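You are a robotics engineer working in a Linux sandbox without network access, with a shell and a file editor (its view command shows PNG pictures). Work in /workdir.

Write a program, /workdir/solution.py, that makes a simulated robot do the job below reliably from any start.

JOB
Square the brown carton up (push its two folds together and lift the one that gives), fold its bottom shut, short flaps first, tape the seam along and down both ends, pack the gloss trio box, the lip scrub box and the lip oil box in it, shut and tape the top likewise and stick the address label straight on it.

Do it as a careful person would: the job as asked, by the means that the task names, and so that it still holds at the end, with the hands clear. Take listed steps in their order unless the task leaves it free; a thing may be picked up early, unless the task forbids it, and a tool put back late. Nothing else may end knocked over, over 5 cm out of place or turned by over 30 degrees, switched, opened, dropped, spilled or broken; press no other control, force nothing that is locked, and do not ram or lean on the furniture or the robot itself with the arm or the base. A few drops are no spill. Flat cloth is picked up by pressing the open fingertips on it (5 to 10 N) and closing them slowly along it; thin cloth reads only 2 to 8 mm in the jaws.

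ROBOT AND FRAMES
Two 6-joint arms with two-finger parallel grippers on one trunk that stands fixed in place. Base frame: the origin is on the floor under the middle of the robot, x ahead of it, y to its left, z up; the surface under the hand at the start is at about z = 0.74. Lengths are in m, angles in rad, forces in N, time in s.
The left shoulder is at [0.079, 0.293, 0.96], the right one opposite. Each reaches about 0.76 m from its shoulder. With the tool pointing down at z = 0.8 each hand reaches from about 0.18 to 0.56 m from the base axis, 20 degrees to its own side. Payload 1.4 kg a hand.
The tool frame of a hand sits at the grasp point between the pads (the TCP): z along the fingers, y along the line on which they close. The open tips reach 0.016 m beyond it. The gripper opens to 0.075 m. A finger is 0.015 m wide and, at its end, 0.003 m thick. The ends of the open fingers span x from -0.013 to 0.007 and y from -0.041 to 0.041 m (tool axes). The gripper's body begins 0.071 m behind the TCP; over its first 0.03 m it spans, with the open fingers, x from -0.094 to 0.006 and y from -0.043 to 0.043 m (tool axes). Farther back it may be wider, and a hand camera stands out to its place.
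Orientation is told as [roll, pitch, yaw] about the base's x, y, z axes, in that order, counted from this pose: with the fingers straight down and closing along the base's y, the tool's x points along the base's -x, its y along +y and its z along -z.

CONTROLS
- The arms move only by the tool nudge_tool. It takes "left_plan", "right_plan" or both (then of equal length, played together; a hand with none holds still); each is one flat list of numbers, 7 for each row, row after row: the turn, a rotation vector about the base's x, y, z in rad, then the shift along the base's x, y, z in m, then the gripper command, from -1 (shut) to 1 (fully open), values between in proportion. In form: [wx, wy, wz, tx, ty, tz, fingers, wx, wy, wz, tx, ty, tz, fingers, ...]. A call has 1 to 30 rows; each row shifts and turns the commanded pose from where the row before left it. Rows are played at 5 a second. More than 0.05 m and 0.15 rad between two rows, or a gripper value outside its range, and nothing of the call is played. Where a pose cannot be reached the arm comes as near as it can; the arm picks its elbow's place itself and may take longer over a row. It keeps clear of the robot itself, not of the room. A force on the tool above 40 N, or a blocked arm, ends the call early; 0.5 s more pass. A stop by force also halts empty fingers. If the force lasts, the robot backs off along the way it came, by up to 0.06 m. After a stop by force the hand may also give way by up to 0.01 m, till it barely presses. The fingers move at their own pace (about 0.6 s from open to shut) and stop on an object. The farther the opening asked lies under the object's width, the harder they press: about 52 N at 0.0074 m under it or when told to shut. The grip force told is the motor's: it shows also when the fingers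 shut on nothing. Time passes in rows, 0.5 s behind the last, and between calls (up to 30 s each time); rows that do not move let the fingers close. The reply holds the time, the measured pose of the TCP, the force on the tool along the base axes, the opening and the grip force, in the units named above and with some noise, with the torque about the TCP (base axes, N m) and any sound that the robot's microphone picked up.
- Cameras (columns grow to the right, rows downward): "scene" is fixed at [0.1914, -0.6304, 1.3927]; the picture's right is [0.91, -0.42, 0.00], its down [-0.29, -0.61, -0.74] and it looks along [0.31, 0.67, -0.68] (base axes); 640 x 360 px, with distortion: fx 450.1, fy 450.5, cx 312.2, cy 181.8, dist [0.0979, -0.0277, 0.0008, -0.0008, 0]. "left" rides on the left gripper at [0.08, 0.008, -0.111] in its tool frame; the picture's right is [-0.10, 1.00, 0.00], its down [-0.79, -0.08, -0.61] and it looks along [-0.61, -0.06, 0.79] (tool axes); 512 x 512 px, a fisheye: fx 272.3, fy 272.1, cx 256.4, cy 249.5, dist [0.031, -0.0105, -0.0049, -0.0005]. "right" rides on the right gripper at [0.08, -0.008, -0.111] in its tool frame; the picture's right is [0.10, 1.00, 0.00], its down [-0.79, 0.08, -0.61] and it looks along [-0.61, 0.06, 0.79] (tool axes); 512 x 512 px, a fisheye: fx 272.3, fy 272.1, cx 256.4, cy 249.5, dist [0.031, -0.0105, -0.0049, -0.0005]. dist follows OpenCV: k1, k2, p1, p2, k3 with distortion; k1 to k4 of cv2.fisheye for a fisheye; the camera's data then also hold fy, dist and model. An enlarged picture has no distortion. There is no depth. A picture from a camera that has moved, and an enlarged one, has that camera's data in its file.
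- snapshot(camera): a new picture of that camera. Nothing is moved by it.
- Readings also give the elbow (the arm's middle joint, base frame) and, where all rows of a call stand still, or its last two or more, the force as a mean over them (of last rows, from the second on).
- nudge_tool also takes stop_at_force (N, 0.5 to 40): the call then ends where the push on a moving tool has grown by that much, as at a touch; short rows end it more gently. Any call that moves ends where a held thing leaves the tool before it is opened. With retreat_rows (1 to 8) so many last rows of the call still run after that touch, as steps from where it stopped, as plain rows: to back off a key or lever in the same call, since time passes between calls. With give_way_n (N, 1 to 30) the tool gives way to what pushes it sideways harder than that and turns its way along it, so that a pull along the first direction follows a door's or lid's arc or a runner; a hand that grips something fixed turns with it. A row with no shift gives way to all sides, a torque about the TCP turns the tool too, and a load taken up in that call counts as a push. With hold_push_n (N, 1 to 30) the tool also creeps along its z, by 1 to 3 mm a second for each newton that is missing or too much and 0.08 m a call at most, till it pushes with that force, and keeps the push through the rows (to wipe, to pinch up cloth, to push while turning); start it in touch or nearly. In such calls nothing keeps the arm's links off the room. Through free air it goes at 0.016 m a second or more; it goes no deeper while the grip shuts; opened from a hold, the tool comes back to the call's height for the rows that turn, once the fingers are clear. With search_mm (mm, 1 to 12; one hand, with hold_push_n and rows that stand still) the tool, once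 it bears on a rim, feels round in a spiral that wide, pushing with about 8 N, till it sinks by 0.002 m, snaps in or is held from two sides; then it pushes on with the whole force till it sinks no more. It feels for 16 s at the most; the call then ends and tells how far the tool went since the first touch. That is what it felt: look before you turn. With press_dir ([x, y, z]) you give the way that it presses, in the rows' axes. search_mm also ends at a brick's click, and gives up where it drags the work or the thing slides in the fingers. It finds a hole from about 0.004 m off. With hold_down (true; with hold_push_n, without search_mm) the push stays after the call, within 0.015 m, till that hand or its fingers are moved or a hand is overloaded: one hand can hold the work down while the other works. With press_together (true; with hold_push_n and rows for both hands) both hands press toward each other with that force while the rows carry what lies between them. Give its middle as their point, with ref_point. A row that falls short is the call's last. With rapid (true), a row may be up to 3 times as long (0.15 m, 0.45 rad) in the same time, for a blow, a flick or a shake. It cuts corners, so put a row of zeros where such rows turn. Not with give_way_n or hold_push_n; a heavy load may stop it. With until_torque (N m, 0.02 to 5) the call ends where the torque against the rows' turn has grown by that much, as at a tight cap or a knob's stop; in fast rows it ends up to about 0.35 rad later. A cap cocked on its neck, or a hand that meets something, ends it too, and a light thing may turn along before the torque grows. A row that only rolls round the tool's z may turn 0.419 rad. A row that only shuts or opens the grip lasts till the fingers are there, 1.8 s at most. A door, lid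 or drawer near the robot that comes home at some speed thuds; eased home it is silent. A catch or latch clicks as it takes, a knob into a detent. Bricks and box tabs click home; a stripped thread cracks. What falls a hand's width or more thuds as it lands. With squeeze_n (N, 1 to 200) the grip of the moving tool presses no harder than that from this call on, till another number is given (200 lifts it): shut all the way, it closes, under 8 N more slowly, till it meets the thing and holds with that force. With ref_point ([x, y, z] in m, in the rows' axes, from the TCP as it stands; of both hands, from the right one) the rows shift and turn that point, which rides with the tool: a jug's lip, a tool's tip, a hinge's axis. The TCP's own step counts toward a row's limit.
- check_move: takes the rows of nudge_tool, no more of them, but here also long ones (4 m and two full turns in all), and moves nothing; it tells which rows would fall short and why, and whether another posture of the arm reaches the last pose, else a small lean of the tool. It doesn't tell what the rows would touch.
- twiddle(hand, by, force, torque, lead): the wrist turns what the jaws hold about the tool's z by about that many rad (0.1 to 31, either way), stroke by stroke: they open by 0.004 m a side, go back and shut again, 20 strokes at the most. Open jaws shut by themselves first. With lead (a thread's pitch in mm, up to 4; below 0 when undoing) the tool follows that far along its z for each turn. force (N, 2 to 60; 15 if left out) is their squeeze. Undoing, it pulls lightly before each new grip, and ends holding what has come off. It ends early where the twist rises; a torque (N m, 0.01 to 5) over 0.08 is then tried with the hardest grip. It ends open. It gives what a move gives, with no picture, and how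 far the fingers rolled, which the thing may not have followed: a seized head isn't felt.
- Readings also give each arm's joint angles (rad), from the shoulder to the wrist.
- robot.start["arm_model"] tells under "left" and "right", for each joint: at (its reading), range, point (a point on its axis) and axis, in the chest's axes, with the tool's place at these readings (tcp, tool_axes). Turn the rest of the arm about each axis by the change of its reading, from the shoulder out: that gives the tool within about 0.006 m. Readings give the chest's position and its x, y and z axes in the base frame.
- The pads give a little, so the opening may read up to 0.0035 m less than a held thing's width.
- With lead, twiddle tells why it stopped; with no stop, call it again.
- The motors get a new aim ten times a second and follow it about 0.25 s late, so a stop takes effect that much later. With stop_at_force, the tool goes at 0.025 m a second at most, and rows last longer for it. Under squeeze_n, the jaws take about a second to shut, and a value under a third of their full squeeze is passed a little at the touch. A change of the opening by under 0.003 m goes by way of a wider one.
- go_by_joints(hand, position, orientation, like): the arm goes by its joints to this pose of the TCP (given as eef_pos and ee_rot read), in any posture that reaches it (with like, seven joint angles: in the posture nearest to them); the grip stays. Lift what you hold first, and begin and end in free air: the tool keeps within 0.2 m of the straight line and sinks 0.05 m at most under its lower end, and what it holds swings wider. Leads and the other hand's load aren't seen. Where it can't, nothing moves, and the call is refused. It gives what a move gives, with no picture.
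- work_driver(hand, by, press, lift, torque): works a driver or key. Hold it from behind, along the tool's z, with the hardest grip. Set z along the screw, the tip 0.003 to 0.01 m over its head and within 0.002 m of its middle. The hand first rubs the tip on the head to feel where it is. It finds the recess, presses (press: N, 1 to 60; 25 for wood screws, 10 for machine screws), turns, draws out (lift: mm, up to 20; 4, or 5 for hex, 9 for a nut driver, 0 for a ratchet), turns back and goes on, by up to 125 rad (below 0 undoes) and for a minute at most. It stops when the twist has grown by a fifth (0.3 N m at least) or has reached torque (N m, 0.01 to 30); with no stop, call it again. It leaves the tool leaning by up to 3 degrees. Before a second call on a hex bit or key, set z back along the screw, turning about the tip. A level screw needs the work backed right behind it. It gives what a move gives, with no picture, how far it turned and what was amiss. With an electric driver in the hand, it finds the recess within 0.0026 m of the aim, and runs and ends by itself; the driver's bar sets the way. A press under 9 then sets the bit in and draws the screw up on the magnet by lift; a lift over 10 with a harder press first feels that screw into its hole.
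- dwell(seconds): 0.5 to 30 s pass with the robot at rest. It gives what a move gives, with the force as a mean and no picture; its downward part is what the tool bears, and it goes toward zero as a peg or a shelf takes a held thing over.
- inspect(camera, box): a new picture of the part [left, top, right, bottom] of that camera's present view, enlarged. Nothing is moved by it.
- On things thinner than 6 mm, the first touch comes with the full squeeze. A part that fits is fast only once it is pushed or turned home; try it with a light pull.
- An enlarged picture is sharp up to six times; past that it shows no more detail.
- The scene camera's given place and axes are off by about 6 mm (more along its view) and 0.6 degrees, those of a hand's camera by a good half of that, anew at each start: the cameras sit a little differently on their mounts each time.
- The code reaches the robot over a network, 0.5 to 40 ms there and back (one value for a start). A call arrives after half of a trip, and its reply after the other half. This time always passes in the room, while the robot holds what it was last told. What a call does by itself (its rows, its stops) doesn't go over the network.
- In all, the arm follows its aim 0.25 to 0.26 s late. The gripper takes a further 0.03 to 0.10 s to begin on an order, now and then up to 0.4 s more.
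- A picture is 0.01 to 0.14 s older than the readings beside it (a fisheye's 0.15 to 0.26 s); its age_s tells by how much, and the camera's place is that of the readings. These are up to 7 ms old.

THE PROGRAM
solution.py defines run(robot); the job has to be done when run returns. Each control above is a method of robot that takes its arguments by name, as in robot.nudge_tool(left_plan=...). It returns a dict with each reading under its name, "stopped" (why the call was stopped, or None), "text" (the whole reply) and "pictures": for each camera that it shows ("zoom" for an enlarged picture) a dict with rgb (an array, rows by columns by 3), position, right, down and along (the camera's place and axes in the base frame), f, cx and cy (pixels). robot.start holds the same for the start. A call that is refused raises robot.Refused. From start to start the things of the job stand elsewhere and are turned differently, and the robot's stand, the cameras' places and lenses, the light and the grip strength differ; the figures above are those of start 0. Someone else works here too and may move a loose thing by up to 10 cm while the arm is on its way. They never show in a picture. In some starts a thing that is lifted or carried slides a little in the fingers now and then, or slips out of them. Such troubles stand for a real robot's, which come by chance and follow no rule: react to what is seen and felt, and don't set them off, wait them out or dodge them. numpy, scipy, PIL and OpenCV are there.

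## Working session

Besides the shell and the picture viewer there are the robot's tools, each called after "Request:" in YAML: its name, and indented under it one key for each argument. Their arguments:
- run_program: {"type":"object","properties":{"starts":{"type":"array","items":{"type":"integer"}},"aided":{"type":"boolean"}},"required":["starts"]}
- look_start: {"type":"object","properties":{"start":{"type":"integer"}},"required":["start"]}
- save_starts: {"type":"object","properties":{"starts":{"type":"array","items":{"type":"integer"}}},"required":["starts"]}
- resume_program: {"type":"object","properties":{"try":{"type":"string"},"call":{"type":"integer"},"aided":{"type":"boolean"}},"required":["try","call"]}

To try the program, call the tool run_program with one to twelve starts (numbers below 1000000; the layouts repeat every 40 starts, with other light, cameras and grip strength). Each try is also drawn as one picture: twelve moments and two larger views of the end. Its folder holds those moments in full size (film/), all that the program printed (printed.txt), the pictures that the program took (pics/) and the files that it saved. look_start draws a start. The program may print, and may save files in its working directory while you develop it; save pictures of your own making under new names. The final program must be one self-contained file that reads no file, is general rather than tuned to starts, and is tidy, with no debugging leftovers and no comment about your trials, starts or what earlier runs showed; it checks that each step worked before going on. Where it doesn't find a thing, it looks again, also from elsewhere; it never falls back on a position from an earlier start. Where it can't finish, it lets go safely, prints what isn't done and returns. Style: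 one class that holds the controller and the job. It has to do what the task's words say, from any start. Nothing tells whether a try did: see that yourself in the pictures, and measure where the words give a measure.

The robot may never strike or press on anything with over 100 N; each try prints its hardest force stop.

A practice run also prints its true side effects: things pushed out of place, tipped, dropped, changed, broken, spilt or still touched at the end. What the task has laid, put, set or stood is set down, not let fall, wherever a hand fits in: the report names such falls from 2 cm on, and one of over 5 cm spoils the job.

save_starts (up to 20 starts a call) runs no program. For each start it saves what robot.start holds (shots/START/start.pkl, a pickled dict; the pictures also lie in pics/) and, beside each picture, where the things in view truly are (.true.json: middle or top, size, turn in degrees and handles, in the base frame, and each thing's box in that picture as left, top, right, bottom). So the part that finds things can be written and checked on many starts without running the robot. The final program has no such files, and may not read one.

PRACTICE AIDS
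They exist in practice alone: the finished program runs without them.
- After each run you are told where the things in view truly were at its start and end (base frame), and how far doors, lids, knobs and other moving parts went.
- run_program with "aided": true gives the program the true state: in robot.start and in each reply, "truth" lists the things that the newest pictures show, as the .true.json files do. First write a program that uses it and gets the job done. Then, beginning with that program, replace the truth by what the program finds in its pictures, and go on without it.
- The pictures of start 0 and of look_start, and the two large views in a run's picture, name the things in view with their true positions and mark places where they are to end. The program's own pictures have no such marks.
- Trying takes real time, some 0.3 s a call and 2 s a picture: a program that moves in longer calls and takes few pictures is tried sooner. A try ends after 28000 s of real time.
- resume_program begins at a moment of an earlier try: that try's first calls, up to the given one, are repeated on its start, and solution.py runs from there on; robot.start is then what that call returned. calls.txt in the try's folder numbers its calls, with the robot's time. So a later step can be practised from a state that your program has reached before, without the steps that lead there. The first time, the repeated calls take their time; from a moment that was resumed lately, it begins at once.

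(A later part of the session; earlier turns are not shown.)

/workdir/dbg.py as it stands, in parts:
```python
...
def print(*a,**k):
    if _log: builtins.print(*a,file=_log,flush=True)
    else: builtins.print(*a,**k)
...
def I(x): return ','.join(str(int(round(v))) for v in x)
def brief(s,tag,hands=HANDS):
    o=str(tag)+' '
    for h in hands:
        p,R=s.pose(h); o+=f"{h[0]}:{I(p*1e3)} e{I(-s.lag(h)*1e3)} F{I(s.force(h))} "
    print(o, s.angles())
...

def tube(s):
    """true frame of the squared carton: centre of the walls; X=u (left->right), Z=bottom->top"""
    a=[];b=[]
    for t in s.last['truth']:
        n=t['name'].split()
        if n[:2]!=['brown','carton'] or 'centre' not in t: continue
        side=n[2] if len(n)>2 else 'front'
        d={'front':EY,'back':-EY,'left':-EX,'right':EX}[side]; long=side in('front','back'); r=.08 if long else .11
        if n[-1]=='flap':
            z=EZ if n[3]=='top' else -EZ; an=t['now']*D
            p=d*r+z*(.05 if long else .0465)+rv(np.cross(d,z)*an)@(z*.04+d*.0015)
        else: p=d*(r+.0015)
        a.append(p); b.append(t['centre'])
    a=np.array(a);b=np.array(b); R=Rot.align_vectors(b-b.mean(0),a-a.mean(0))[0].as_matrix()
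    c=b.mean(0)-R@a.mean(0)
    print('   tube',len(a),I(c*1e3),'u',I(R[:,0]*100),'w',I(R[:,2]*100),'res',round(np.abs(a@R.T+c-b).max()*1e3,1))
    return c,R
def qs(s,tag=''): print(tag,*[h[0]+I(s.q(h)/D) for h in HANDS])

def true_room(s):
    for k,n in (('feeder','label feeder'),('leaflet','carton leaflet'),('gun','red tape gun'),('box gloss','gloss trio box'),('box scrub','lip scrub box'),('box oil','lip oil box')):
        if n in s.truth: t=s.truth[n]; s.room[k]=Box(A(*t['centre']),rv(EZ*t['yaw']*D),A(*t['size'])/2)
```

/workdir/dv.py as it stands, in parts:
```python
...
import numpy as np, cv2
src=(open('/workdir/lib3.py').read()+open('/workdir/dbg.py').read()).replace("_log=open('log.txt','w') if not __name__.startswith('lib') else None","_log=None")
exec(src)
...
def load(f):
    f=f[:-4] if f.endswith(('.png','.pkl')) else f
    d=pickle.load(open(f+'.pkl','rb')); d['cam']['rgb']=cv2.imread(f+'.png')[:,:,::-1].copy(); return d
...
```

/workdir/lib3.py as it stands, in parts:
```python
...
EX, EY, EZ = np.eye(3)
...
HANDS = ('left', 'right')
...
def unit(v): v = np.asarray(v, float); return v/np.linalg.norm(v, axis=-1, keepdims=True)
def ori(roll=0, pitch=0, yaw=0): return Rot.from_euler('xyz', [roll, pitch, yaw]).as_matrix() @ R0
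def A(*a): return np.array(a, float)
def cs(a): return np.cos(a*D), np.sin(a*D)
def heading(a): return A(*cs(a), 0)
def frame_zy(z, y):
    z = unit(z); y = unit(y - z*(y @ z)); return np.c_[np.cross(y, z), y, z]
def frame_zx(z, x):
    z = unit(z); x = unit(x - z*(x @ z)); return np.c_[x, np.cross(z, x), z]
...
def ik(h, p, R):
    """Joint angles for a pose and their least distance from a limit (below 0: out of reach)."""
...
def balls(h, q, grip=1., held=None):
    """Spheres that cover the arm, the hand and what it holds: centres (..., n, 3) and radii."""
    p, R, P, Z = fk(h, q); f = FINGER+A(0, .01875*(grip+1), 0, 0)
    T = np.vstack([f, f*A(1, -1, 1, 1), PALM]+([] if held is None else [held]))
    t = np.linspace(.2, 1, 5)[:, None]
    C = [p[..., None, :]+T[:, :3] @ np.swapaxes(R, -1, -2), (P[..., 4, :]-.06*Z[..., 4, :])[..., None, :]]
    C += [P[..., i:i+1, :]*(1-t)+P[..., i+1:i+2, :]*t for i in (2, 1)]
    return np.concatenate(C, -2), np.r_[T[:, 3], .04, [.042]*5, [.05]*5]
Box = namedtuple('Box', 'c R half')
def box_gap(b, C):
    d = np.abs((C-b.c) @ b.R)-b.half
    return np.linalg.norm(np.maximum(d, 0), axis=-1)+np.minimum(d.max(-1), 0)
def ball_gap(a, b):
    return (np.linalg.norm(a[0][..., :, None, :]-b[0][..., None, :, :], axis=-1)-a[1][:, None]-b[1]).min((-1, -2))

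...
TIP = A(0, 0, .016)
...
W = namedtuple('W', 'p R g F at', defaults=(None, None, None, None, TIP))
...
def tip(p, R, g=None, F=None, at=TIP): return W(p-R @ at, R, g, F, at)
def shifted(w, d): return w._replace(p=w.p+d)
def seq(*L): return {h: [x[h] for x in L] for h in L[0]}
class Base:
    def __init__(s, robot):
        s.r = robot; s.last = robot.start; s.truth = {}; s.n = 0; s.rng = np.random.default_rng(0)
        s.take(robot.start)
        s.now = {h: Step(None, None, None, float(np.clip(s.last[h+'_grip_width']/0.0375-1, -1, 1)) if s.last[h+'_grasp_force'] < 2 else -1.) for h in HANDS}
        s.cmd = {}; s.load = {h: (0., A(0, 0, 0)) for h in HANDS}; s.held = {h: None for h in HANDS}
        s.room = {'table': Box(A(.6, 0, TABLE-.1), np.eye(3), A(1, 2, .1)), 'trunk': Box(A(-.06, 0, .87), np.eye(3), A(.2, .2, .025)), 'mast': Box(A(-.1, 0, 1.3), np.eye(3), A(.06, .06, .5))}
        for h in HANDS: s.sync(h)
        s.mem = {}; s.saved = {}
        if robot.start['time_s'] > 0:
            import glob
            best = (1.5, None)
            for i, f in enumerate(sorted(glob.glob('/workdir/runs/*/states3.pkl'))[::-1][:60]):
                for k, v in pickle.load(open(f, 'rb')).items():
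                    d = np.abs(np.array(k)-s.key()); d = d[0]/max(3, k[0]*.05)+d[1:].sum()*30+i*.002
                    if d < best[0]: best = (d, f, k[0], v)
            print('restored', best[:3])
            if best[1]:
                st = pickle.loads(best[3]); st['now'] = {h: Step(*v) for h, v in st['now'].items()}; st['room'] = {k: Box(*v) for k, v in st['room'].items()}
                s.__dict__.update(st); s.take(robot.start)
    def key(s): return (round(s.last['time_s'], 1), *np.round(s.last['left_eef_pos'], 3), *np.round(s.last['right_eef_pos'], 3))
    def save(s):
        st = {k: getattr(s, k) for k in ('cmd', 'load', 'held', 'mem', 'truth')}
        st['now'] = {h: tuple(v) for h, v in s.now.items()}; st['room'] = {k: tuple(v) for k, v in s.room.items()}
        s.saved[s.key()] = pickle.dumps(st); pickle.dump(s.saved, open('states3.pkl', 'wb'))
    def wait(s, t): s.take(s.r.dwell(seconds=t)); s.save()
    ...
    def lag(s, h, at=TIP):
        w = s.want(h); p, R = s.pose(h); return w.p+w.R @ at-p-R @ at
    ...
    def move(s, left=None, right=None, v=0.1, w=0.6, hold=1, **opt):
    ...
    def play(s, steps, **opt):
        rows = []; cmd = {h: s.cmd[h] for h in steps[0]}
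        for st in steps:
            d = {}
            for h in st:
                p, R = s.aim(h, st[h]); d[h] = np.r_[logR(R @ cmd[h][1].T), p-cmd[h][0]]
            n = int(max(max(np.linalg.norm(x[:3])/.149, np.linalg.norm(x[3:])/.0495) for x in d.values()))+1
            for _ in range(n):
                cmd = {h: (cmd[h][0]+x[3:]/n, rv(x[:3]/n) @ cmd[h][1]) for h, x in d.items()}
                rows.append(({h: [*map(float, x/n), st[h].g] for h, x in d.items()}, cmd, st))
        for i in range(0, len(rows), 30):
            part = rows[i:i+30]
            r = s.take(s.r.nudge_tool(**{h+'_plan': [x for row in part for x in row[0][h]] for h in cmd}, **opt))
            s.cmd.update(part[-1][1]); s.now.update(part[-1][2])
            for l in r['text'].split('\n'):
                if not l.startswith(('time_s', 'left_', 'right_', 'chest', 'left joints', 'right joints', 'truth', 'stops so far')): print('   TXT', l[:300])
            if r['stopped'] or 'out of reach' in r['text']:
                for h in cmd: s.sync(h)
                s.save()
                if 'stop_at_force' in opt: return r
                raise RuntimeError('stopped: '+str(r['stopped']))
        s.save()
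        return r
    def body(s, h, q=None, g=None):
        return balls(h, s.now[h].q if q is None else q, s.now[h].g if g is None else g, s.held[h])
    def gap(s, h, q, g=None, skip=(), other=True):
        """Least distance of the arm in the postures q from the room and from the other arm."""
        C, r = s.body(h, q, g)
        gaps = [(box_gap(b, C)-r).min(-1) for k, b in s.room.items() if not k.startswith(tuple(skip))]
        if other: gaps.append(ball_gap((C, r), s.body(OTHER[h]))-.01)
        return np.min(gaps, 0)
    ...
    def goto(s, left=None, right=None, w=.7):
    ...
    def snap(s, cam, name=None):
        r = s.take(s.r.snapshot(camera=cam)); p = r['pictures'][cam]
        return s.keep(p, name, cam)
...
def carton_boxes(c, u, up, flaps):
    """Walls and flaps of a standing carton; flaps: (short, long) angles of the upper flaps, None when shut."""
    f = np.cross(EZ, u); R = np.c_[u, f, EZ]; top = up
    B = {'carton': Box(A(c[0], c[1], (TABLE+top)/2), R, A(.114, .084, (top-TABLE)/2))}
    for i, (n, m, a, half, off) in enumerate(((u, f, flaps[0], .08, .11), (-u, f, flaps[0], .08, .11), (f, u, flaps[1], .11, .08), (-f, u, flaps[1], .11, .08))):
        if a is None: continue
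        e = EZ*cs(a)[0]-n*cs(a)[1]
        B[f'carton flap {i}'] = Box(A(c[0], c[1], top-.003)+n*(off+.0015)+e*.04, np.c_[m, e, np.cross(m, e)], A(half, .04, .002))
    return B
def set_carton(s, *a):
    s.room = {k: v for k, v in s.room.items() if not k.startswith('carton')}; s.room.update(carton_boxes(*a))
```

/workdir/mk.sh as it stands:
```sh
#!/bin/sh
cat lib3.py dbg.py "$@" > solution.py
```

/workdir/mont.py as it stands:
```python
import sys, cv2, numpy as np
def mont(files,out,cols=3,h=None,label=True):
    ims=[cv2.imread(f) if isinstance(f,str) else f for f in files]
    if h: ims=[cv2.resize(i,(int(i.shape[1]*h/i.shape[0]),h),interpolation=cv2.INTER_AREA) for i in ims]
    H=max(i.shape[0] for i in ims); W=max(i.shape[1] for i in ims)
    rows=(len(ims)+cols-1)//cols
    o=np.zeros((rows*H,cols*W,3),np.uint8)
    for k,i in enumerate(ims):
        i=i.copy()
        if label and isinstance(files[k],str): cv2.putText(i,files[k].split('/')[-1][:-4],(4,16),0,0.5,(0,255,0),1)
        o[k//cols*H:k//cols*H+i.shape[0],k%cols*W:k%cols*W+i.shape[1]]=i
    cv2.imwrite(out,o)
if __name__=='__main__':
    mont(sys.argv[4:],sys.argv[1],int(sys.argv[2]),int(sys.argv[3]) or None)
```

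```bash
cd /workdir; cat > ik2.py <<'E'
from dv import *
ROL=A(.141,-.050,0)
GB=np.array([[x,-.017,0,.019] for x in (-.14,-.11,-.08,-.05)]+[[.036,.009,0,.058],[.11,-.03,0,.028]])
def grasp(t,fl=-1,xg=-.045): return A(xg,-.017,-.005),frame_zy(A(np.sin(t*D),0,-np.cos(t*D)),EY*fl)
def gun(c,X,a,b,th):
    gx=-X*np.cos(th*D)-EZ*np.sin(th*D); gy=-X*np.sin(th*D)+EZ*np.cos(th*D); G=np.c_[gx,gy,np.cross(gx,gy)]
    return c+X*a+EZ*b-G@ROL,G
PA=[(-.125,-.04,72),(-.06,.012,75),(0,.012,80)]
PB=[(0,.012,80),(.06,.012,55),(.113,.012,40),(.125,-.04,40),(.125,-.04,65)]
room=[Box(A(-.06, 0, .87), np.eye(3), A(.2, .2, .025)),Box(A(-.1, 0, 1.3), np.eye(3), A(.06, .06, .5))]
def ev(c,psi,t):
    X=-heading(psi); L=np.cross(X,EZ); gp,gR=grasp(t); held=np.c_[(GB[:,:3]-gp)@gR,GB[:,3]]
    def arm(P):
        g=[gun(c,X,*x) for x in P]; q,m=ik('right',np.array([o+G@gp for o,G in g]),np.array([G@gR for o,G in g])); return balls('right',q,-.4,held),m.min()/D
    ba,ma=arm(PA); bb,mb=arm(PB)
    rm=min((box_gap(b,bb[0])-bb[1]).min() for b in room)
    R=frame_zy(-EZ*cs(40)[0]-X*cs(40)[1],L); q,ml=ik('left',c+X*.06-R@TIP,R)
    ga=ball_gap(ba,balls('left',q,0)).min()
    R=frame_zx(-EZ*cs(45)[0]-L*cs(45)[1],L); q,m2=ik('left',c+L*.06-R@TIP,R)
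    gb=ball_gap(bb,balls('left',q,-1)).min()
    return A(min(ma,mb),ml/D,m2/D,rm*1e3,ga*1e3,gb*1e3)
for psi in (-20,-35,-50,-65,-90):
  for t in (10,20):
    for x in (.38,.45):
        print(psi,t,x,' | '.join(I(np.minimum(ev(A(x,y,.923),psi,t),ev(A(x,y,.846),psi,t))) for y in (.04,-.04,-.12,-.2)))
E
python3 ik2.py
```

```text
-20 10 0.38 26,38,17,-6,20,-8 | 12,54,25,-6,20,-8 | -4,54,29,-6,20,-8 | -16,41,24,28,20,-8
-20 10 0.45 25,49,2,36,20,-8 | 13,62,7,36,20,-8 | -3,54,-4,36,20,-8 | -9,31,-20,36,20,3
-20 20 0.38 38,38,17,7,20,-8 | 20,54,25,7,20,-8 | 5,54,29,7,20,-8 | -1,41,24,28,20,-8
-20 20 0.45 38,49,2,40,20,-8 | 20,62,7,40,20,-8 | 4,54,-4,40,20,-8 | -3,31,-20,40,20,3
-35 10 0.38 36,34,-5,-8,20,-8 | 27,48,-2,-8,20,-8 | 13,63,-12,-8,20,-8 | -2,54,-22,-8,20,-1
-35 10 0.45 35,47,-38,47,20,-20 | 27,60,-38,47,20,-10 | 15,61,-42,47,20,-8 | -1,47,-53,47,20,-5
-35 20 0.38 36,34,-5,7,20,-8 | 36,48,-2,7,20,-8 | 22,63,-12,7,20,-8 | 8,54,-22,7,20,-1
-35 20 0.45 45,47,-38,38,20,-20 | 41,60,-38,38,20,-10 | 23,61,-42,38,20,-8 | 7,47,-53,38,20,-5
-50 10 0.38 32,35,-37,-3,20,-55 | 30,47,-41,-3,20,-31 | 25,62,-50,-3,20,-14 | 12,60,-63,-3,20,-22
-50 10 0.45 40,50,-66,62,20,-51 | 38,60,-72,62,20,-49 | 30,63,-82,62,20,-43 | 17,52,-97,62,20,-40
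-50 20 0.38 26,35,-37,7,20,-55 | 26,47,-41,7,20,-31 | 27,62,-50,7,20,-14 | 22,60,-63,7,20,-22
-50 20 0.45 33,50,-66,49,20,-56 | 35,60,-72,49,20,-49 | 37,63,-82,49,20,-43 | 26,52,-97,49,20,-40
-65 10 0.38 22,41,-59,19,20,-91 | 23,50,-69,19,20,-56 | 20,64,-83,19,20,-56 | 20,60,-103,19,20,-63
-65 10 0.45 29,57,-90,47,20,-74 | 31,61,-101,63,20,-64 | 33,59,-116,73,20,-59 | 30,49,-137,75,20,-62
-65 20 0.38 -11,41,-59,15,20,-69 | 19,50,-69,15,20,-65 | 20,64,-83,15,20,-56 | 21,60,-103,15,20,-63
-65 20 0.45 -12,57,-90,36,20,-60 | 25,61,-101,60,20,-64 | 28,59,-116,73,20,-59 | 31,49,-137,75,20,-62
-90 10 0.38 -48,41,-87,29,20,-70 | -9,48,-105,36,20,-71 | 11,50,-128,60,20,-79 | 12,46,-156,72,20,-77
-90 10 0.45 -51,33,-119,27,20,-63 | -14,38,-137,28,20,-70 | 18,38,-161,56,20,-68 | 22,17,-190,68,20,-73
-90 20 0.38 -106,41,-87,31,20,-67 | -54,48,-105,33,20,-72 | -10,50,-128,42,20,-79 | 13,46,-156,68,20,-74
-90 20 0.45 -93,33,-119,32,20,-72 | -48,38,-137,33,20,-76 | -10,38,-161,42,20,-79 | 18,17,-190,66,20,-73
```

```bash
cd /workdir
cat > lf.py <<'E'
def turn_by_flap(s,c,u,ztop,to,yaw):
    f=np.cross(EZ,u); u1=heading(yaw); f1=np.cross(EZ,u1); c=A(c[0],c[1],ztop-.018); c1=A(*to,ztop-.018)
    def P(c,u,g): f=np.cross(EZ,u); return W(c-f*.0815,frame_zy(-EZ-u*.1,f),g)
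    s.goto(right=shifted(P(c,u,0),EZ*.04)); qs(s)
    s.move(right=P(c,u,0),v=.06); s.move(right=W(g=-1),hold=5); print('width',s.last['right_grip_width'])
    s.move(right=[shifted(P(c,u,-1),EZ*.006),shifted(P(c1,u1,-1),EZ*.006),P(c1,u1,-1)],v=.08,w=.4); brief(s,'turned')
    s.move(right=W(g=0),hold=4); s.move(right=shifted(P(c1,u1,0),EZ*.04)); s.snap('scene'); return tube(s)
def long_flaps(s,c,u,zh,r=.062,T=10):
    f=np.cross(EZ,u); c=A(c[0],c[1],zh); F={h:8. for h in HANDS}
    def geo(h,a):
        n=f*(-1 if h=='left' else 1); return n,EZ*cs(a)[0]+n*cs(a)[1],n*cs(a)[0]-EZ*cs(a)[1]
    def W2(a,out=0,k=0,r=r):
        o={}
        for h in HANDS:
            n,e,m=geo(h,a); z=unit(-EZ+n*.65+u*(.55 if h=='left' else .1))
            o[h]=tip(c-n*.08+e*r-m*(.009+out),frame_zx(z,-n),-1,k*F[h]*m)
        return o
    s.goto(**W2(0,.025)); qs(s); s.move(**W2(0),v=.06); brief(s,'near')
    for a in (8,20,35,50,65,80,90):
        s.move(**W2(a,k=min(a/12,1)),v=.04); brief(s,f"{a} {F['left']:.1f} {F['right']:.1f}")
        for h in HANDS: F[h]=float(np.clip(F[h]+200*s.lag(h)@geo(h,a)[2],2,14))
    s.move(**W2(90,k=1.3),v=.04); qs(s); s.wait(T); brief(s,'held'); tube(s)
    s.move(**seq(W2(65,k=.3),W2(40,.005),W2(15,.02,r=.075)),v=.06); brief(s,'free'); return tube(s)
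E
cat > e11.py <<'E'
def run(robot):
    s=Base(robot)
    c,R=tube(s); true_room(s)
    u=R[:,0]*np.sign(-R[1,0]); set_carton(s,c,u,.923,(None,0))
    s.goto(left=W(A(.3,.3,1.0),ori(0,-.3,0)))
    c,R=turn_by_flap(s,c,u,1.0,(.44,-.04),-30)
    u=R[:,0]*np.sign(-R[1,0]); set_carton(s,c,u,.923,(None,0))
    long_flaps(s,c,u,.92)
E
./mk.sh lf.py e11.py
```

```text
(no output)
```

Request:
resume_program:
  try: "028_start26"
  call: 34
  aided: true

```text
start 26: the program crashed; ended at 92 s after 1 calls; force stops 0; side effects: none; picture: runs/031_start26/film.png
truly, at the start (base frame, m): brown carton middle [0.428, -0.116, 0.742], turned -101.0 degrees; gloss trio box middle [0.338, 0.254, 0.753], turned 96.0 degrees; brown carton inside top [0.384, -0.107, 0.823], turned -101.0 degrees; lip scrub box middle [0.483, 0.357, 0.76], turned -58.0 degrees; lip oil box middle [0.317, 0.119, 0.756], turned 109.0 degrees; address label middle [0.579, 0.162, 0.815], turned -103.0 degrees; brown carton left bottom flap middle [0.348, -0.07, 0.748], turned to 0.0 degrees (shut 90.0, open 0.0); brown carton front bottom flap middle [0.338, -0.099, 0.742], turned to 0.0 degrees (shut 90.0, open 0.0); brown carton left wall middle [0.434, -0.086, 0.748], turned to 2.0 degrees (shut 90.0, open 0.0); brown carton back bottom flap middle [0.308, -0.256, 0.751], turned to 0.0 degrees (shut 90.0, open 0.0); brown carton back wall middle [0.398, -0.273, 0.751], turned to 178.0 degrees (shut 90.0, open 0.0); brown carton right bottom flap middle [0.307, -0.286, 0.745], turned to -0.0 degrees (shut 90.0, open 0.0); brown carton left top flap middle [0.52, -0.103, 0.748], turned to 0.0 degrees (shut 90.0, open 0.0); brown carton front top flap middle [0.518,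 -0.133, 0.742], turned to 0.0 degrees (shut 90.0, open 0.0); brown carton right wall middle [0.392, -0.303, 0.745], turned to 2.0 degrees (shut 90.0, open 0.0); label feeder middle [0.604, 0.156, 0.777], turned -103.0 degrees
truly, at the end (base frame, m): brown carton middle [0.317, -0.074, 0.871], turned -91.0 degrees; gloss trio box middle [0.338, 0.254, 0.753], turned 96.0 degrees; brown carton inside top [0.399, -0.075, 0.916], turned -91.0 degrees; lip scrub box middle [0.483, 0.357, 0.76], turned -58.0 degrees; lip oil box middle [0.317, 0.119, 0.756], turned 109.0 degrees; brown carton right bottom flap middle [0.4, -0.15, 0.921], turned to 85.7 degrees (shut 90.0, open 0.0); brown carton right wall middle [0.398, -0.191, 0.871], turned to 87.6 degrees (shut 90.0, open 0.0); brown carton front bottom flap middle [0.316, -0.074, 0.963], turned to -1.5 degrees (shut 90.0, open 0.0); brown carton back bottom flap middle [0.482, -0.083, 0.963], turned to -1.3 degrees (shut 90.0, open 0.0); brown carton back wall middle [0.481, -0.083, 0.871], turned to 92.4 degrees (shut 90.0, open 0.0); brown carton left bottom flap middle [0.398, -0.007, 0.918], turned to 90.6 degrees (shut 90.0, open 0.0); brown carton right top flap middle [0.398, -0.191, 0.784], turned to -0.0 degrees (shut 90.0, open 0.0); brown carton front top flap middle [0.318, -0.075, 0.78], turned to 0.7 degrees (shut 90.0, open 0.0); brown carton back top flap middle [0.48, -0.083, 0.78], turned to 1.0 degrees (shut 90.0, open 0.0); brown carton left wall middle [0.401, 0.033, 0.871], turned to 87.6 degrees (shut 90.0, open 0.0); brown carton left top flap middle [0.401, 0.033, 0.784], turned to -0.0 degrees (shut 90.0, open 0.0)
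truly, parts that move: brown carton left bottom flap turns from 90 (shut) to 0 (open) degrees: 0 at the start, 0 to 90.6 on the way, 90.6 at the end; brown carton front bottom flap turns from 90 (shut) to 0 (open) degrees: 0 at the start, -1.5 to 0 on the way, -1.5 at the end; brown carton left wall turns from 90 (shut) to 0 (open) degrees: 2 at the start, 2 to 87.6 on the way, 87.6 at the end; brown carton back bottom flap turns from 90 (shut) to 0 (open) degrees: 0 at the start, -1.3 to 0 on the way, -1.3 at the end; brown carton back wall turns from 90 (shut) to 0 (open) degrees: 178 at the start, 92.4 to 178 on the way, 92.4 at the end; brown carton right bottom flap turns from 90 (shut) to 0 (open) degrees: -0 at the start, -0 to 85.7 on the way, 85.7 at the end; brown carton left top flap turns from 90 (shut) to 0 (open) degrees: 0 at the start, 0 to 0 on the way, -0 at the end; brown carton front top flap turns from 90 (shut) to 0 (open) degrees: 0 at the start, 0 to 0.7 on the way, 0.7 at the end
Traceback (most recent call last):
  File "solution.py", line 333, in run
    c,R=turn_by_flap(s,c,u,1.0,(.44,-.04),-30)
        ~~~~~~~~~~~~^^^^^^^^^^^^^^^^^^^^^^^^^^
  File "solution.py", line 308, in turn_by_flap
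    s.goto(right=shifted(P(c,u,0),EZ*.04)); qs(s)
    ~~~~~~^^^^^^^^^^^^^^^^^^^^^^^^^^^^^^^^
  File "solution.py", line 229, in goto
    if m < 0: raise RuntimeError(f'the {h} arm cannot reach {wp.p} {I(goal/D)}')
              ^^^^^^^^^^^^^^^^^^^^^^^^^^^^^^^^^^^^^^^^^^^^^^^^^^^^^^^^^^^^^^^^^^
RuntimeError: the right arm cannot reach [ 0.3177 -0.0766  1.022 ] 32,6,89,81,85,124
```

```bash
cd /workdir; R=$(ls -d runs/* | tail -1); cat $R/log.txt
```

```text
restored (1.5, None)
   tube 12 399,-79,871 u -3,-100,0 w 0,0,-100 res 3.0
```

```bash
cd /workdir; cat > dry.py <<'E'
"""dry run of solution.py on a robot without physics: python3 dry.py RUN_DIR_with_pkl [start]"""
import sys,os,pickle,glob,numpy as np,builtins
os.chdir('/tmp'); src=open('/workdir/solution.py').read().replace("_log=open('log.txt','w') if not __name__.startswith('lib') else None","_log=None")
G={'__name__':'sol'}; exec(compile(src,'solution.py','exec'),G); G['DRY']=True
rv,ori,Rot,R0=G['rv'],G['ori'],G['Rot'],G['R0']
class Fake:
    class Refused(Exception): pass
    def __init__(s,st): s.start=st; s.st=dict(st); s.st.update(text='',stopped=None); s.n=0
    def nudge_tool(s,left_plan=None,right_plan=None,**k):
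        s.st=dict(s.st); s.n+=1
        for h,pl in (('left',left_plan),('right',right_plan)):
            if pl is None: continue
            rows=np.reshape(pl,(-1,7)); w=G['LAST'].now[h] if False else None
            p=np.array(s.st[h+'_eef_pos']); R=ori(*s.st[h+'_ee_rot'])
            for r in rows: R=rv(r[:3])@R; p=p+r[3:6]
            s.st[h+'_eef_pos']=list(p); s.st[h+'_ee_rot']=list(Rot.from_matrix(R@R0).as_euler('xyz')); s.st[h+'_grip_width']=max((rows[-1,6]+1)*.0375,.02)
        s.st['time_s']+=len(rows)*.2+.5
        return s.st
    def dwell(s,seconds): s.st=dict(s.st); s.st['time_s']+=seconds; return s.st
    def snapshot(s,camera): return dict(s.st,pictures={camera:{}})
    def inspect(s,camera,box): return dict(s.st,pictures={'zoom':{}})
B=G['Base']; B.keep=lambda s,p,n,c:p; B.save=lambda s:None; B.aim=lambda s,h,st:G['fk'](h,st.q)[:2]
op=B.play
def play(s,steps,**k):
    for h in steps[0]:
        Q=np.array([x[h].q for x in steps]); C,r=s.body(h,Q,steps[-1][h].g); r=r.copy(); r[[0,1,7,8]]=-1
        bad={n:round(float((G['box_gap'](b,C)-r).min())*1e3) for n,b in s.room.items()}
        o=G['OTHER'][h]; bad['arm']=round(1e3*G['ball_gap']((C,r),s.body(o,np.array([x[o].q for x in steps]),steps[-1][o].g) if o in steps[0] else s.body(o)).min())
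        L=G['LIMITS']; m=np.minimum(Q-L[:,0],L[:,1]-Q).min()*57.3
        bad={n:v for n,v in bad.items() if v<2 and not n.startswith('carton flap')}
        if bad or m<6: print('      !',h,bad,round(m))
    return op(s,steps,**k)
B.play=play
if len(sys.argv)>2: G['brief']=lambda s,t,h=0:print(t)
else: G['brief']=lambda *a:None
st=pickle.load(open('/workdir/'+sys.argv[1],'rb')); r=Fake(st); G['run'](r); print('ok',r.n,'calls',round(r.st['time_s']-st['time_s']),'s')
E
python3 - <<'E'
s=open('lib3.py').read()
s=s.replace('''    def gap(s, h, q, g=None, skip=(), other=True):
        """Least distance of the arm in the postures q from the room and from the other arm."""
        C, r = s.body(h, q, g)
''','''    def choose(s, h, paths, skip=(), other=True, room=.015):
        """Index of the path that keeps best off the joints' limits and off the room; earlier ones are preferred."""
        q, m = ik(h, np.array([[w.p for w in p] for p in paths]), np.array([[w.R for w in p] for p in paths]))
        gap = s.gap(h, q, paths[0][0].g, skip, other, True).min(1)
        score = np.minimum(np.minimum(m.min(1)/(20*D), gap/room), 1)-np.linspace(0, .3, len(paths))
        i = int(score.argmax()); print('   choose', h, i, len(paths), round(m[i].min()/D), round(gap[i]*1e3))
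        return i
    def gap(s, h, q, g=None, skip=(), other=True, touch=False):
        """Least distance of the arm in the postures q from the room and from the other arm."""
        C, r = s.body(h, q, g)
        if touch: r[[0, 1, 2, 3, 7, 8, 9, 10]] = -1
''')
s=s.replace("        s.mem = {}; s.saved = {}\n","        s.mem = {}; s.saved = {}; pickle.dump({k: v for k, v in robot.start.items() if k != 'pictures'}, open('start.pkl', 'wb'))\n")
s=s.replace("st['now'] = {h: tuple(v) for h, v in s.now.items()}; st['room']","pickle.dump({k: v for k, v in s.last.items() if k != 'pictures'}, open('end.pkl', 'wb'))\n        st['now'] = {h: tuple(v) for h, v in s.now.items()}; st['room']")
open('lib3.py','w').write(s)
s=open('dbg.py').read()
s=s.replace('''def tube(s):
    """true frame of the squared carton: centre of the walls; X=u (left->right), Z=bottom->top"""
''','''DRY=False
def tube(s,guess=None):
    """true frame of the squared carton: centre of the walls; X=u (left->right), Z=bottom->top"""
    if DRY and guess is not None: return guess[0],np.c_[guess[1],np.cross(EZ,guess[1]),EZ]
''')
open('dbg.py','w').write(s)
import pickle,json
from dv import *
d=load('runs/030_start26/01_left'); st=dict(d['last']); 
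# stand-in for run 028 call 34
st.update(left_eef_pos=[.397,.06,1.015],right_eef_pos=[.395,-.218,1.013],time_s=0.)
for h,n in (('left',-EY),('right',EY)): st[h+'_ee_rot']=list(Rot.from_matrix(frame_zx(unit(-EZ*cs(28)[0]+n*cs(28)[1]+EX*.15),-n)@R0).as_euler('xyz'))
st['truth']=list(load('runs/030_start26/03_right')['truth'].values()); pickle.dump(st,open('v/s28.pkl','wb'))
E
cat > lf.py <<'E'
def turn_by_flap(s,h,c,u,ztop,to,yaw):
    u1=heading(yaw); c=A(c[0],c[1],ztop-.018); c1=A(*to,ztop-.018)
    def P(c,u,g,side,k,lean): f=np.cross(EZ,u); return W(c+f*.0815*side,frame_zy(-EZ*cs(lean)[0]+u*cs(lean)[1],f*k),g)
    opts=[(side,k,lean) for lean in (0,-15,15,-30,30,-45,45) for side in (-1,1) for k in (1,-1)]
    o=opts[s.choose(h,[[shifted(P(c,u,0,*o),EZ*.04),P(c,u,0,*o),shifted(P(c1,u1,0,*o),EZ*.04)] for o in opts],('carton',))]; print(o)
    s.goto(**{h:shifted(P(c,u,0,*o),EZ*.04)}); qs(s)
    s.move(**{h:P(c,u,0,*o)},v=.06); s.move(**{h:W(g=-1)},hold=5); print('width',s.last[h+'_grip_width'])
    s.move(**{h:[shifted(P(c,u,-1,*o),EZ*.006),shifted(P(c1,u1,-1,*o),EZ*.006),P(c1,u1,-1,*o)]},v=.08,w=.4); brief(s,'turned')
    s.move(**{h:W(g=0)},hold=4); s.move(**{h:shifted(P(c1,u1,0,*o),EZ*.04)}); s.snap('scene'); return tube(s,(c1,u1))
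def long_flaps(s,c,u,zh,r=.062,T=10):
    f=np.cross(EZ,u); c=A(c[0],c[1],zh); F={h:8. for h in HANDS}
    def geo(h,a):
        n=f*(-1 if h=='left' else 1); return n,EZ*cs(a)[0]+n*cs(a)[1],n*cs(a)[0]-EZ*cs(a)[1]
    def W2(a,out=0,k=0,r=r):
        o={}
        for h in HANDS:
            n,e,m=geo(h,a); z=unit(-EZ+n*.65+u*(.55 if h=='left' else .1))
            o[h]=tip(c-n*.08+e*r-m*(.009+out),frame_zx(z,-n),-1,k*F[h]*m)
        return o
    s.goto(**W2(0,.025)); qs(s); s.move(**W2(0),v=.06); brief(s,'near')
    for a in (8,20,35,50,65,80,90):
        s.move(**W2(a,k=min(a/12,1)),v=.04); brief(s,f"{a} {F['left']:.1f} {F['right']:.1f}")
        for h in HANDS: F[h]=float(np.clip(F[h]+200*s.lag(h)@geo(h,a)[2],2,14))
    s.move(**W2(90,k=1.3),v=.04); qs(s); s.wait(T); brief(s,'held'); tube(s,(c,u))
    s.move(**seq(W2(65,k=.3),W2(40,.005),W2(15,.02,r=.075)),v=.06); brief(s,'free'); return tube(s,(c,u))
E
cat > e11.py <<'E'
def run(robot):
    s=Base(robot)
    c,R=tube(s,(A(.399,-.079,.87),-EY)); true_room(s)
    u=R[:,0]*np.sign(-R[1,0]); set_carton(s,c,u,.923,(None,0))
    s.goto(left=W(A(.3,.3,1.0),ori(0,-.3,0)))
    c,R=turn_by_flap(s,'right',c,u,1.0,(.44,-.04),-30)
    u=R[:,0]*np.sign(-R[1,0]); set_carton(s,c,u,.923,(None,0))
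    s.goto(right=W(A(.3,-.3,1.0),ori(0,-.3,0)))
    long_flaps(s,c,u,.92)
E
./mk.sh lf.py e11.py; python3 dry.py v/s28.pkl
```

```text
   TXT 
   choose right 1 28 -2 84
(-1, -1, 0)Traceback (most recent call last):
  File "/workdir/dry.py", line 36, in <module>
    st=pickle.load(open('/workdir/'+sys.argv[1],'rb')); r=Fake(st); G['run'](r); print('ok',r.n,'calls',round(r.st['time_s']-st['time_s']),'s')
                                                                    ~~~~~~~~^^^
  File "solution.py", line 346, in run
    c,R=turn_by_flap(s,'right',c,u,1.0,(.44,-.04),-30)
        ~~~~~~~~~~~~^^^^^^^^^^^^^^^^^^^^^^^^^^^^^^^^^^
  File "solution.py", line 321, in turn_by_flap
    s.goto(**{h:shifted(P(c,u,0,*o),EZ*.04)}); qs(s)
    ~~~~~~^^^^^^^^^^^^^^^^^^^^^^^^^^^^^^^^^^^
  File "solution.py", line 238, in goto
    if m < 0: raise RuntimeError(f'the {h} arm cannot reach {wp.p} {I(goal/D)}')
              ^^^^^^^^^^^^^^^^^^^^^^^^^^^^^^^^^^^^^^^^^^^^^^^^^^^^^^^^^^^^^^^^^^
RuntimeError: the right arm cannot reach [ 0.3175 -0.079   1.022 ] 46,23,67,90,90,-44
```

```bash
cd /workdir; sed -i "s/if not l.startswith(('time_s'/if l and not l.startswith(('time_s'/" lib3.py; cat > e11.py <<'E'
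def run(robot):
    s=Base(robot)
    c,R=tube(s,(A(.399,-.079,.87),-EY)); true_room(s)
    u=R[:,0]*np.sign(-R[1,0]); set_carton(s,c,u,.923,(None,0))
    s.goto(right=W(A(.3,-.35,1.0),ori(0,-.3,0)))
    c,R=turn_by_flap(s,'left',c,u,1.0,(.44,-.04),-30)
    u=R[:,0]*np.sign(-R[1,0]); set_carton(s,c,u,.923,(None,0))
    long_flaps(s,c,u,.92)
E
./mk.sh lf.py e11.py; python3 dry.py v/s28.pkl
```

```text
   choose left 24 28 45 77
(-1, 1, 45)
 l-49,16,84,43,118,32 r-12,-12,110,65,86,-12
width 0.02
 l-22,26,76,54,123,99 r23,-2,106,46,75,-35
      ! left {'arm': -2} 29
      ! right {'arm': -2} 45
      ! left {'arm': -22} 30
      ! right {'arm': -22} 47
      ! left {'arm': -27} 32
      ! right {'arm': -27} 50
      ! left {'arm': -26} 33
      ! right {'arm': -26} 53
      ! left {'arm': -25} 33
      ! right {'arm': -25} 54
 l-35,24,91,34,117,85 r32,16,98,34,79,-27
      ! left {'arm': -27} 23
      ! right {'arm': -27} 39
ok 20 calls 51 s
```

```bash
cd /workdir; python3 - <<'E'
s=open('lib3.py').read()
s=s.replace('''def shifted(w, d)''','''def poke(p, R, way, F=None):
    """Shut fingers with the corner of their tip that leads along `way` at p."""
    return tip(p, R, -1, F, TIP+np.clip(3*way @ R, -1, 1)*A(.006, .003, 0))
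def fan(z, x, spread=(12, 24), rolls=range(0, 360, 30)):
    """Tool orientations round the direction z, the nearest first."""
    R = frame_zx(z, x)
    return [R @ rv(heading(b)*a*D) @ rv(EZ*r*D) for a, b in [(0, 0)]+[(a, b) for a in spread for b in range(0, 360, 45)] for r in rolls]
def shifted(w, d)''')
s=s.replace("def choose(s, h, paths, skip=(), other=True, room=.015):","def choose(s, h, paths, skip=(), other=True, room=.015, fence=None):")
s=s.replace("""        gap = s.gap(h, q, paths[0][0].g, skip, other, True).min(1)
""","""        if fence: s.room['fence'] = Box(fence[0]+fence[1]*.2, frame_zx(fence[1], EZ), A(1, 1, .2))
        gap = s.gap(h, q, paths[0][0].g, skip, other, True).min(1); s.room.pop('fence', None)
""")
open('lib3.py','w').write(s)
s=open('lf.py').read()
i=s.index('def long_flaps')
s=s[:i]+'''def long_flaps(s,c,u,zh,r=.06,T=10):
    f=np.cross(EZ,u); c=A(c[0],c[1],zh); F={h:8. for h in HANDS}; Rs={}
    def geo(h,a):
        n=f*(-1 if h=='left' else 1); return n,EZ*cs(a)[0]+n*cs(a)[1],n*cs(a)[0]-EZ*cs(a)[1]
    def W1(h,R,a,out=0,k=0,r=r):
        n,e,m=geo(h,a); return poke(c-n*.08+e*r-m*(.003+out),R,m,k*F[h]*m)
    for h in HANDS:
        n=geo(h,0)[0]; C=fan(-EZ+n*.9,u,(10,20),(0,180,30,-30,150,210)); Rs[h]=C[s.choose(h,[[W1(h,R,0,.025),W1(h,R,0),W1(h,R,90)] for R in C],('carton flap',),False,fence=(c,n))]
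    def W2(*a,**k): return {h:W1(h,Rs[h],*a,**k) for h in HANDS}
'''+s[s.index("    s.goto(**W2(0,.025))"):]
open('lf.py','w').write(s)
E
./mk.sh lf.py e11.py; python3 dry.py v/s28.pkl
```

```text
   choose left 24 28 45 77
(-1, 1, 45)
 l-49,16,84,43,118,32 r-12,-12,110,65,86,-12
width 0.02
   choose left 71 102 10 19
   choose right 1 102 51 26
 l-16,51,36,78,134,30 r7,0,114,37,58,45
 l-28,41,65,49,130,16 r19,16,110,21,64,57
ok 19 calls 48 s
```

Request:
resume_program:
  try: "028_start26"
  call: 34
  aided: true

```text
start 26: the program ran to its end; ended at 139 s after 21 calls; force stops 0; side effects: none; picture: runs/032_start26/film.png
truly, at the start (base frame, m): brown carton middle [0.428, -0.116, 0.742], turned -101.0 degrees; gloss trio box middle [0.338, 0.254, 0.753], turned 96.0 degrees; brown carton inside top [0.384, -0.107, 0.823], turned -101.0 degrees; lip scrub box middle [0.483, 0.357, 0.76], turned -58.0 degrees; lip oil box middle [0.317, 0.119, 0.756], turned 109.0 degrees; address label middle [0.579, 0.162, 0.815], turned -103.0 degrees; brown carton left bottom flap middle [0.348, -0.07, 0.748], turned to 0.0 degrees (shut 90.0, open 0.0); brown carton front bottom flap middle [0.338, -0.099, 0.742], turned to 0.0 degrees (shut 90.0, open 0.0); brown carton left wall middle [0.434, -0.086, 0.748], turned to 2.0 degrees (shut 90.0, open 0.0); brown carton back bottom flap middle [0.308, -0.256, 0.751], turned to 0.0 degrees (shut 90.0, open 0.0); brown carton back wall middle [0.398, -0.273, 0.751], turned to 178.0 degrees (shut 90.0, open 0.0); brown carton right bottom flap middle [0.307, -0.286, 0.745], turned to -0.0 degrees (shut 90.0, open 0.0); brown carton left top flap middle [0.52, -0.103, 0.748], turned to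 0.0 degrees (shut 90.0, open 0.0); brown carton front top flap middle [0.518, -0.133, 0.742], turned to 0.0 degrees (shut 90.0, open 0.0); brown carton right wall middle [0.392, -0.303, 0.745], turned to 2.0 degrees (shut 90.0, open 0.0); label feeder middle [0.604, 0.156, 0.777], turned -103.0 degrees
truly, at the end (base frame, m): brown carton middle [0.369, -0.155, 0.871], turned -30.0 degrees; gloss trio box middle [0.338, 0.254, 0.753], turned 96.0 degrees; lip scrub box middle [0.483, 0.357, 0.76], turned -58.0 degrees; lip oil box middle [0.317, 0.119, 0.756], turned 109.0 degrees; brown carton front bottom flap middle [0.385, -0.127, 0.947], turned to 53.1 degrees (shut 90.0, open 0.0); brown carton back bottom flap middle [0.454, -0.018, 0.963], turned to 3.3 degrees (shut 90.0, open 0.0); brown carton left bottom flap middle [0.349, -0.052, 0.918], turned to 90.3 degrees (shut 90.0, open 0.0); brown carton right bottom flap middle [0.475, -0.119, 0.918], turned to 89.7 degrees (shut 90.0, open 0.0); brown carton back wall middle [0.455, -0.016, 0.871], turned to 92.4 degrees (shut 90.0, open 0.0); brown carton left wall middle [0.315, -0.03, 0.871], turned to 87.6 degrees (shut 90.0, open 0.0); brown carton right wall middle [0.509, -0.141, 0.871], turned to 87.6 degrees (shut 90.0, open 0.0); brown carton front top flap middle [0.369, -0.154, 0.78], turned to 2.0 degrees (shut 90.0, open 0.0); brown carton left top flap middle [0.315, -0.03, 0.784], turned to -0.0 degrees (shut 90.0, open 0.0); brown carton right top flap middle [0.509, -0.141, 0.784], turned to -0.0 degrees (shut 90.0, open 0.0); label feeder middle [0.604, 0.156, 0.777], turned -103.0 degrees
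truly, parts that move: brown carton left bottom flap turns from 90 (shut) to 0 (open) degrees: 0 at the start, 0 to 90.6 on the way, 90.3 at the end; brown carton front bottom flap turns from 90 (shut) to 0 (open) degrees: 0 at the start, -1.5 to 90.3 on the way, 53.1 at the end; brown carton left wall turns from 90 (shut) to 0 (open) degrees: 2 at the start, 2 to 88.3 on the way, 87.6 at the end; brown carton back bottom flap turns from 90 (shut) to 0 (open) degrees: 0 at the start, -1.3 to 16 on the way, 3.3 at the end; brown carton back wall turns from 90 (shut) to 0 (open) degrees: 178 at the start, 91.7 to 178 on the way, 92.4 at the end; brown carton right bottom flap turns from 90 (shut) to 0 (open) degrees: -0 at the start, -0 to 90.1 on the way, 89.7 at the end; brown carton left top flap turns from 90 (shut) to 0 (open) degrees: 0 at the start, 0 to 0 on the way, -0 at the end; brown carton front top flap turns from 90 (shut) to 0 (open) degrees: 0 at the start, 0 to 10.7 on the way, 2 at the end
```

```bash
cd /workdir; R=$(ls -d runs/* | tail -1); cat $R/log.txt; tail -2 $R/calls.txt
```

```text
restored (1.5, None)
   tube 12 399,-79,871 u -3,-100,0 w 0,0,-100 res 3.0
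   choose left 24 28 44 77
(-1, 1, 45)
 l-48,15,85,44,120,34 r-11,-13,108,67,88,-12
width 0.0027
turned l:390,-105,982 e-10,5,0 F-1,1,0 r:295,-351,1014 e-4,-1,14 F3,0,2  lbf=90 rbf=86 rw=88
   tube 12 440,-38,871 u 86,-51,0 w 0,0,-100 res 2.4
   choose left 71 102 8 19
   choose right 1 102 51 26
 l-16,49,41,78,135,32 r8,-1,112,42,60,46
near l:474,53,986 e-10,5,-2 F9,-1,2 r:386,-122,998 e-6,-2,8 F-5,-1,-2  lbf=90 rbf=86 rw=88
8 8.0 8.0 l:464,40,985 e-16,0,-4 F9,2,1 r:392,-112,1001 e-3,2,11 F-7,-5,-3  bbf=6 fbf=10 lbf=90 rbf=86 rw=88
20 6.2 8.4 l:462,35,984 e-14,7,-3 F9,4,4 r:399,-100,997 e-3,3,10 F-7,-7,0  bbf=12 fbf=20 lbf=90 rbf=86 rw=88
35 5.7 8.8 l:457,26,983 e-12,12,1 F10,5,6 r:406,-89,987 e-4,0,5 F-7,-6,1  bbf=14 fbf=38 ftf=5 lbf=90 rbf=86 rw=88
50 6.5 9.7 l:452,17,981 e-11,15,7 F7,5,8 r:410,-83,969 e-7,-5,-5 F-6,-6,2  bbf=16 fbf=58 ftf=11 lbf=90 rbf=87 rw=88
65 8.6 10.0 l:451,9,958 e-6,17,-6 F5,4,6 r:411,-79,951 e-12,-11,-12 F-2,-4,4  bbf=9 fbf=78 ftf=6 lbf=90 rbf=88 rw=88
80 8.5 9.1 l:440,15,933 e-13,29,-17 F3,4,5 r:408,-79,933 e-17,-17,-16 F0,-3,8  bbf=4 fbf=90 ftf=4 lbf=90 rbf=90 rw=88
90 5.7 6.8 l:442,16,932 e-10,31,-8 F4,6,7 r:409,-77,933 e-17,-16,-6 F0,-5,12  bbf=4 fbf=90 lbf=90 rbf=90 rw=88
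 l-27,38,71,50,126,18 r20,15,109,27,69,57
held l:444,8,926 e-8,23,-14 F2,1,2 r:410,-74,924 e-16,-13,-14 F-1,-1,4  bbf=3 fbf=90 lbf=90 rbf=90 rw=88
   tube 11 414,-80,871 u 87,-50,0 w 0,0,-100 res 3.0
free l:475,54,1012 e-10,8,4 F-10,1,-4 r:387,-122,1015 e-5,-1,6 F1,1,-3  bbf=3 fbf=53 lbf=90 rbf=90 rw=88
   tube 11 412,-85,871 u 86,-50,0 w 0,0,-100 res 2.7
54 136.5 s dwell
55 139.2 s nudge_tool
```

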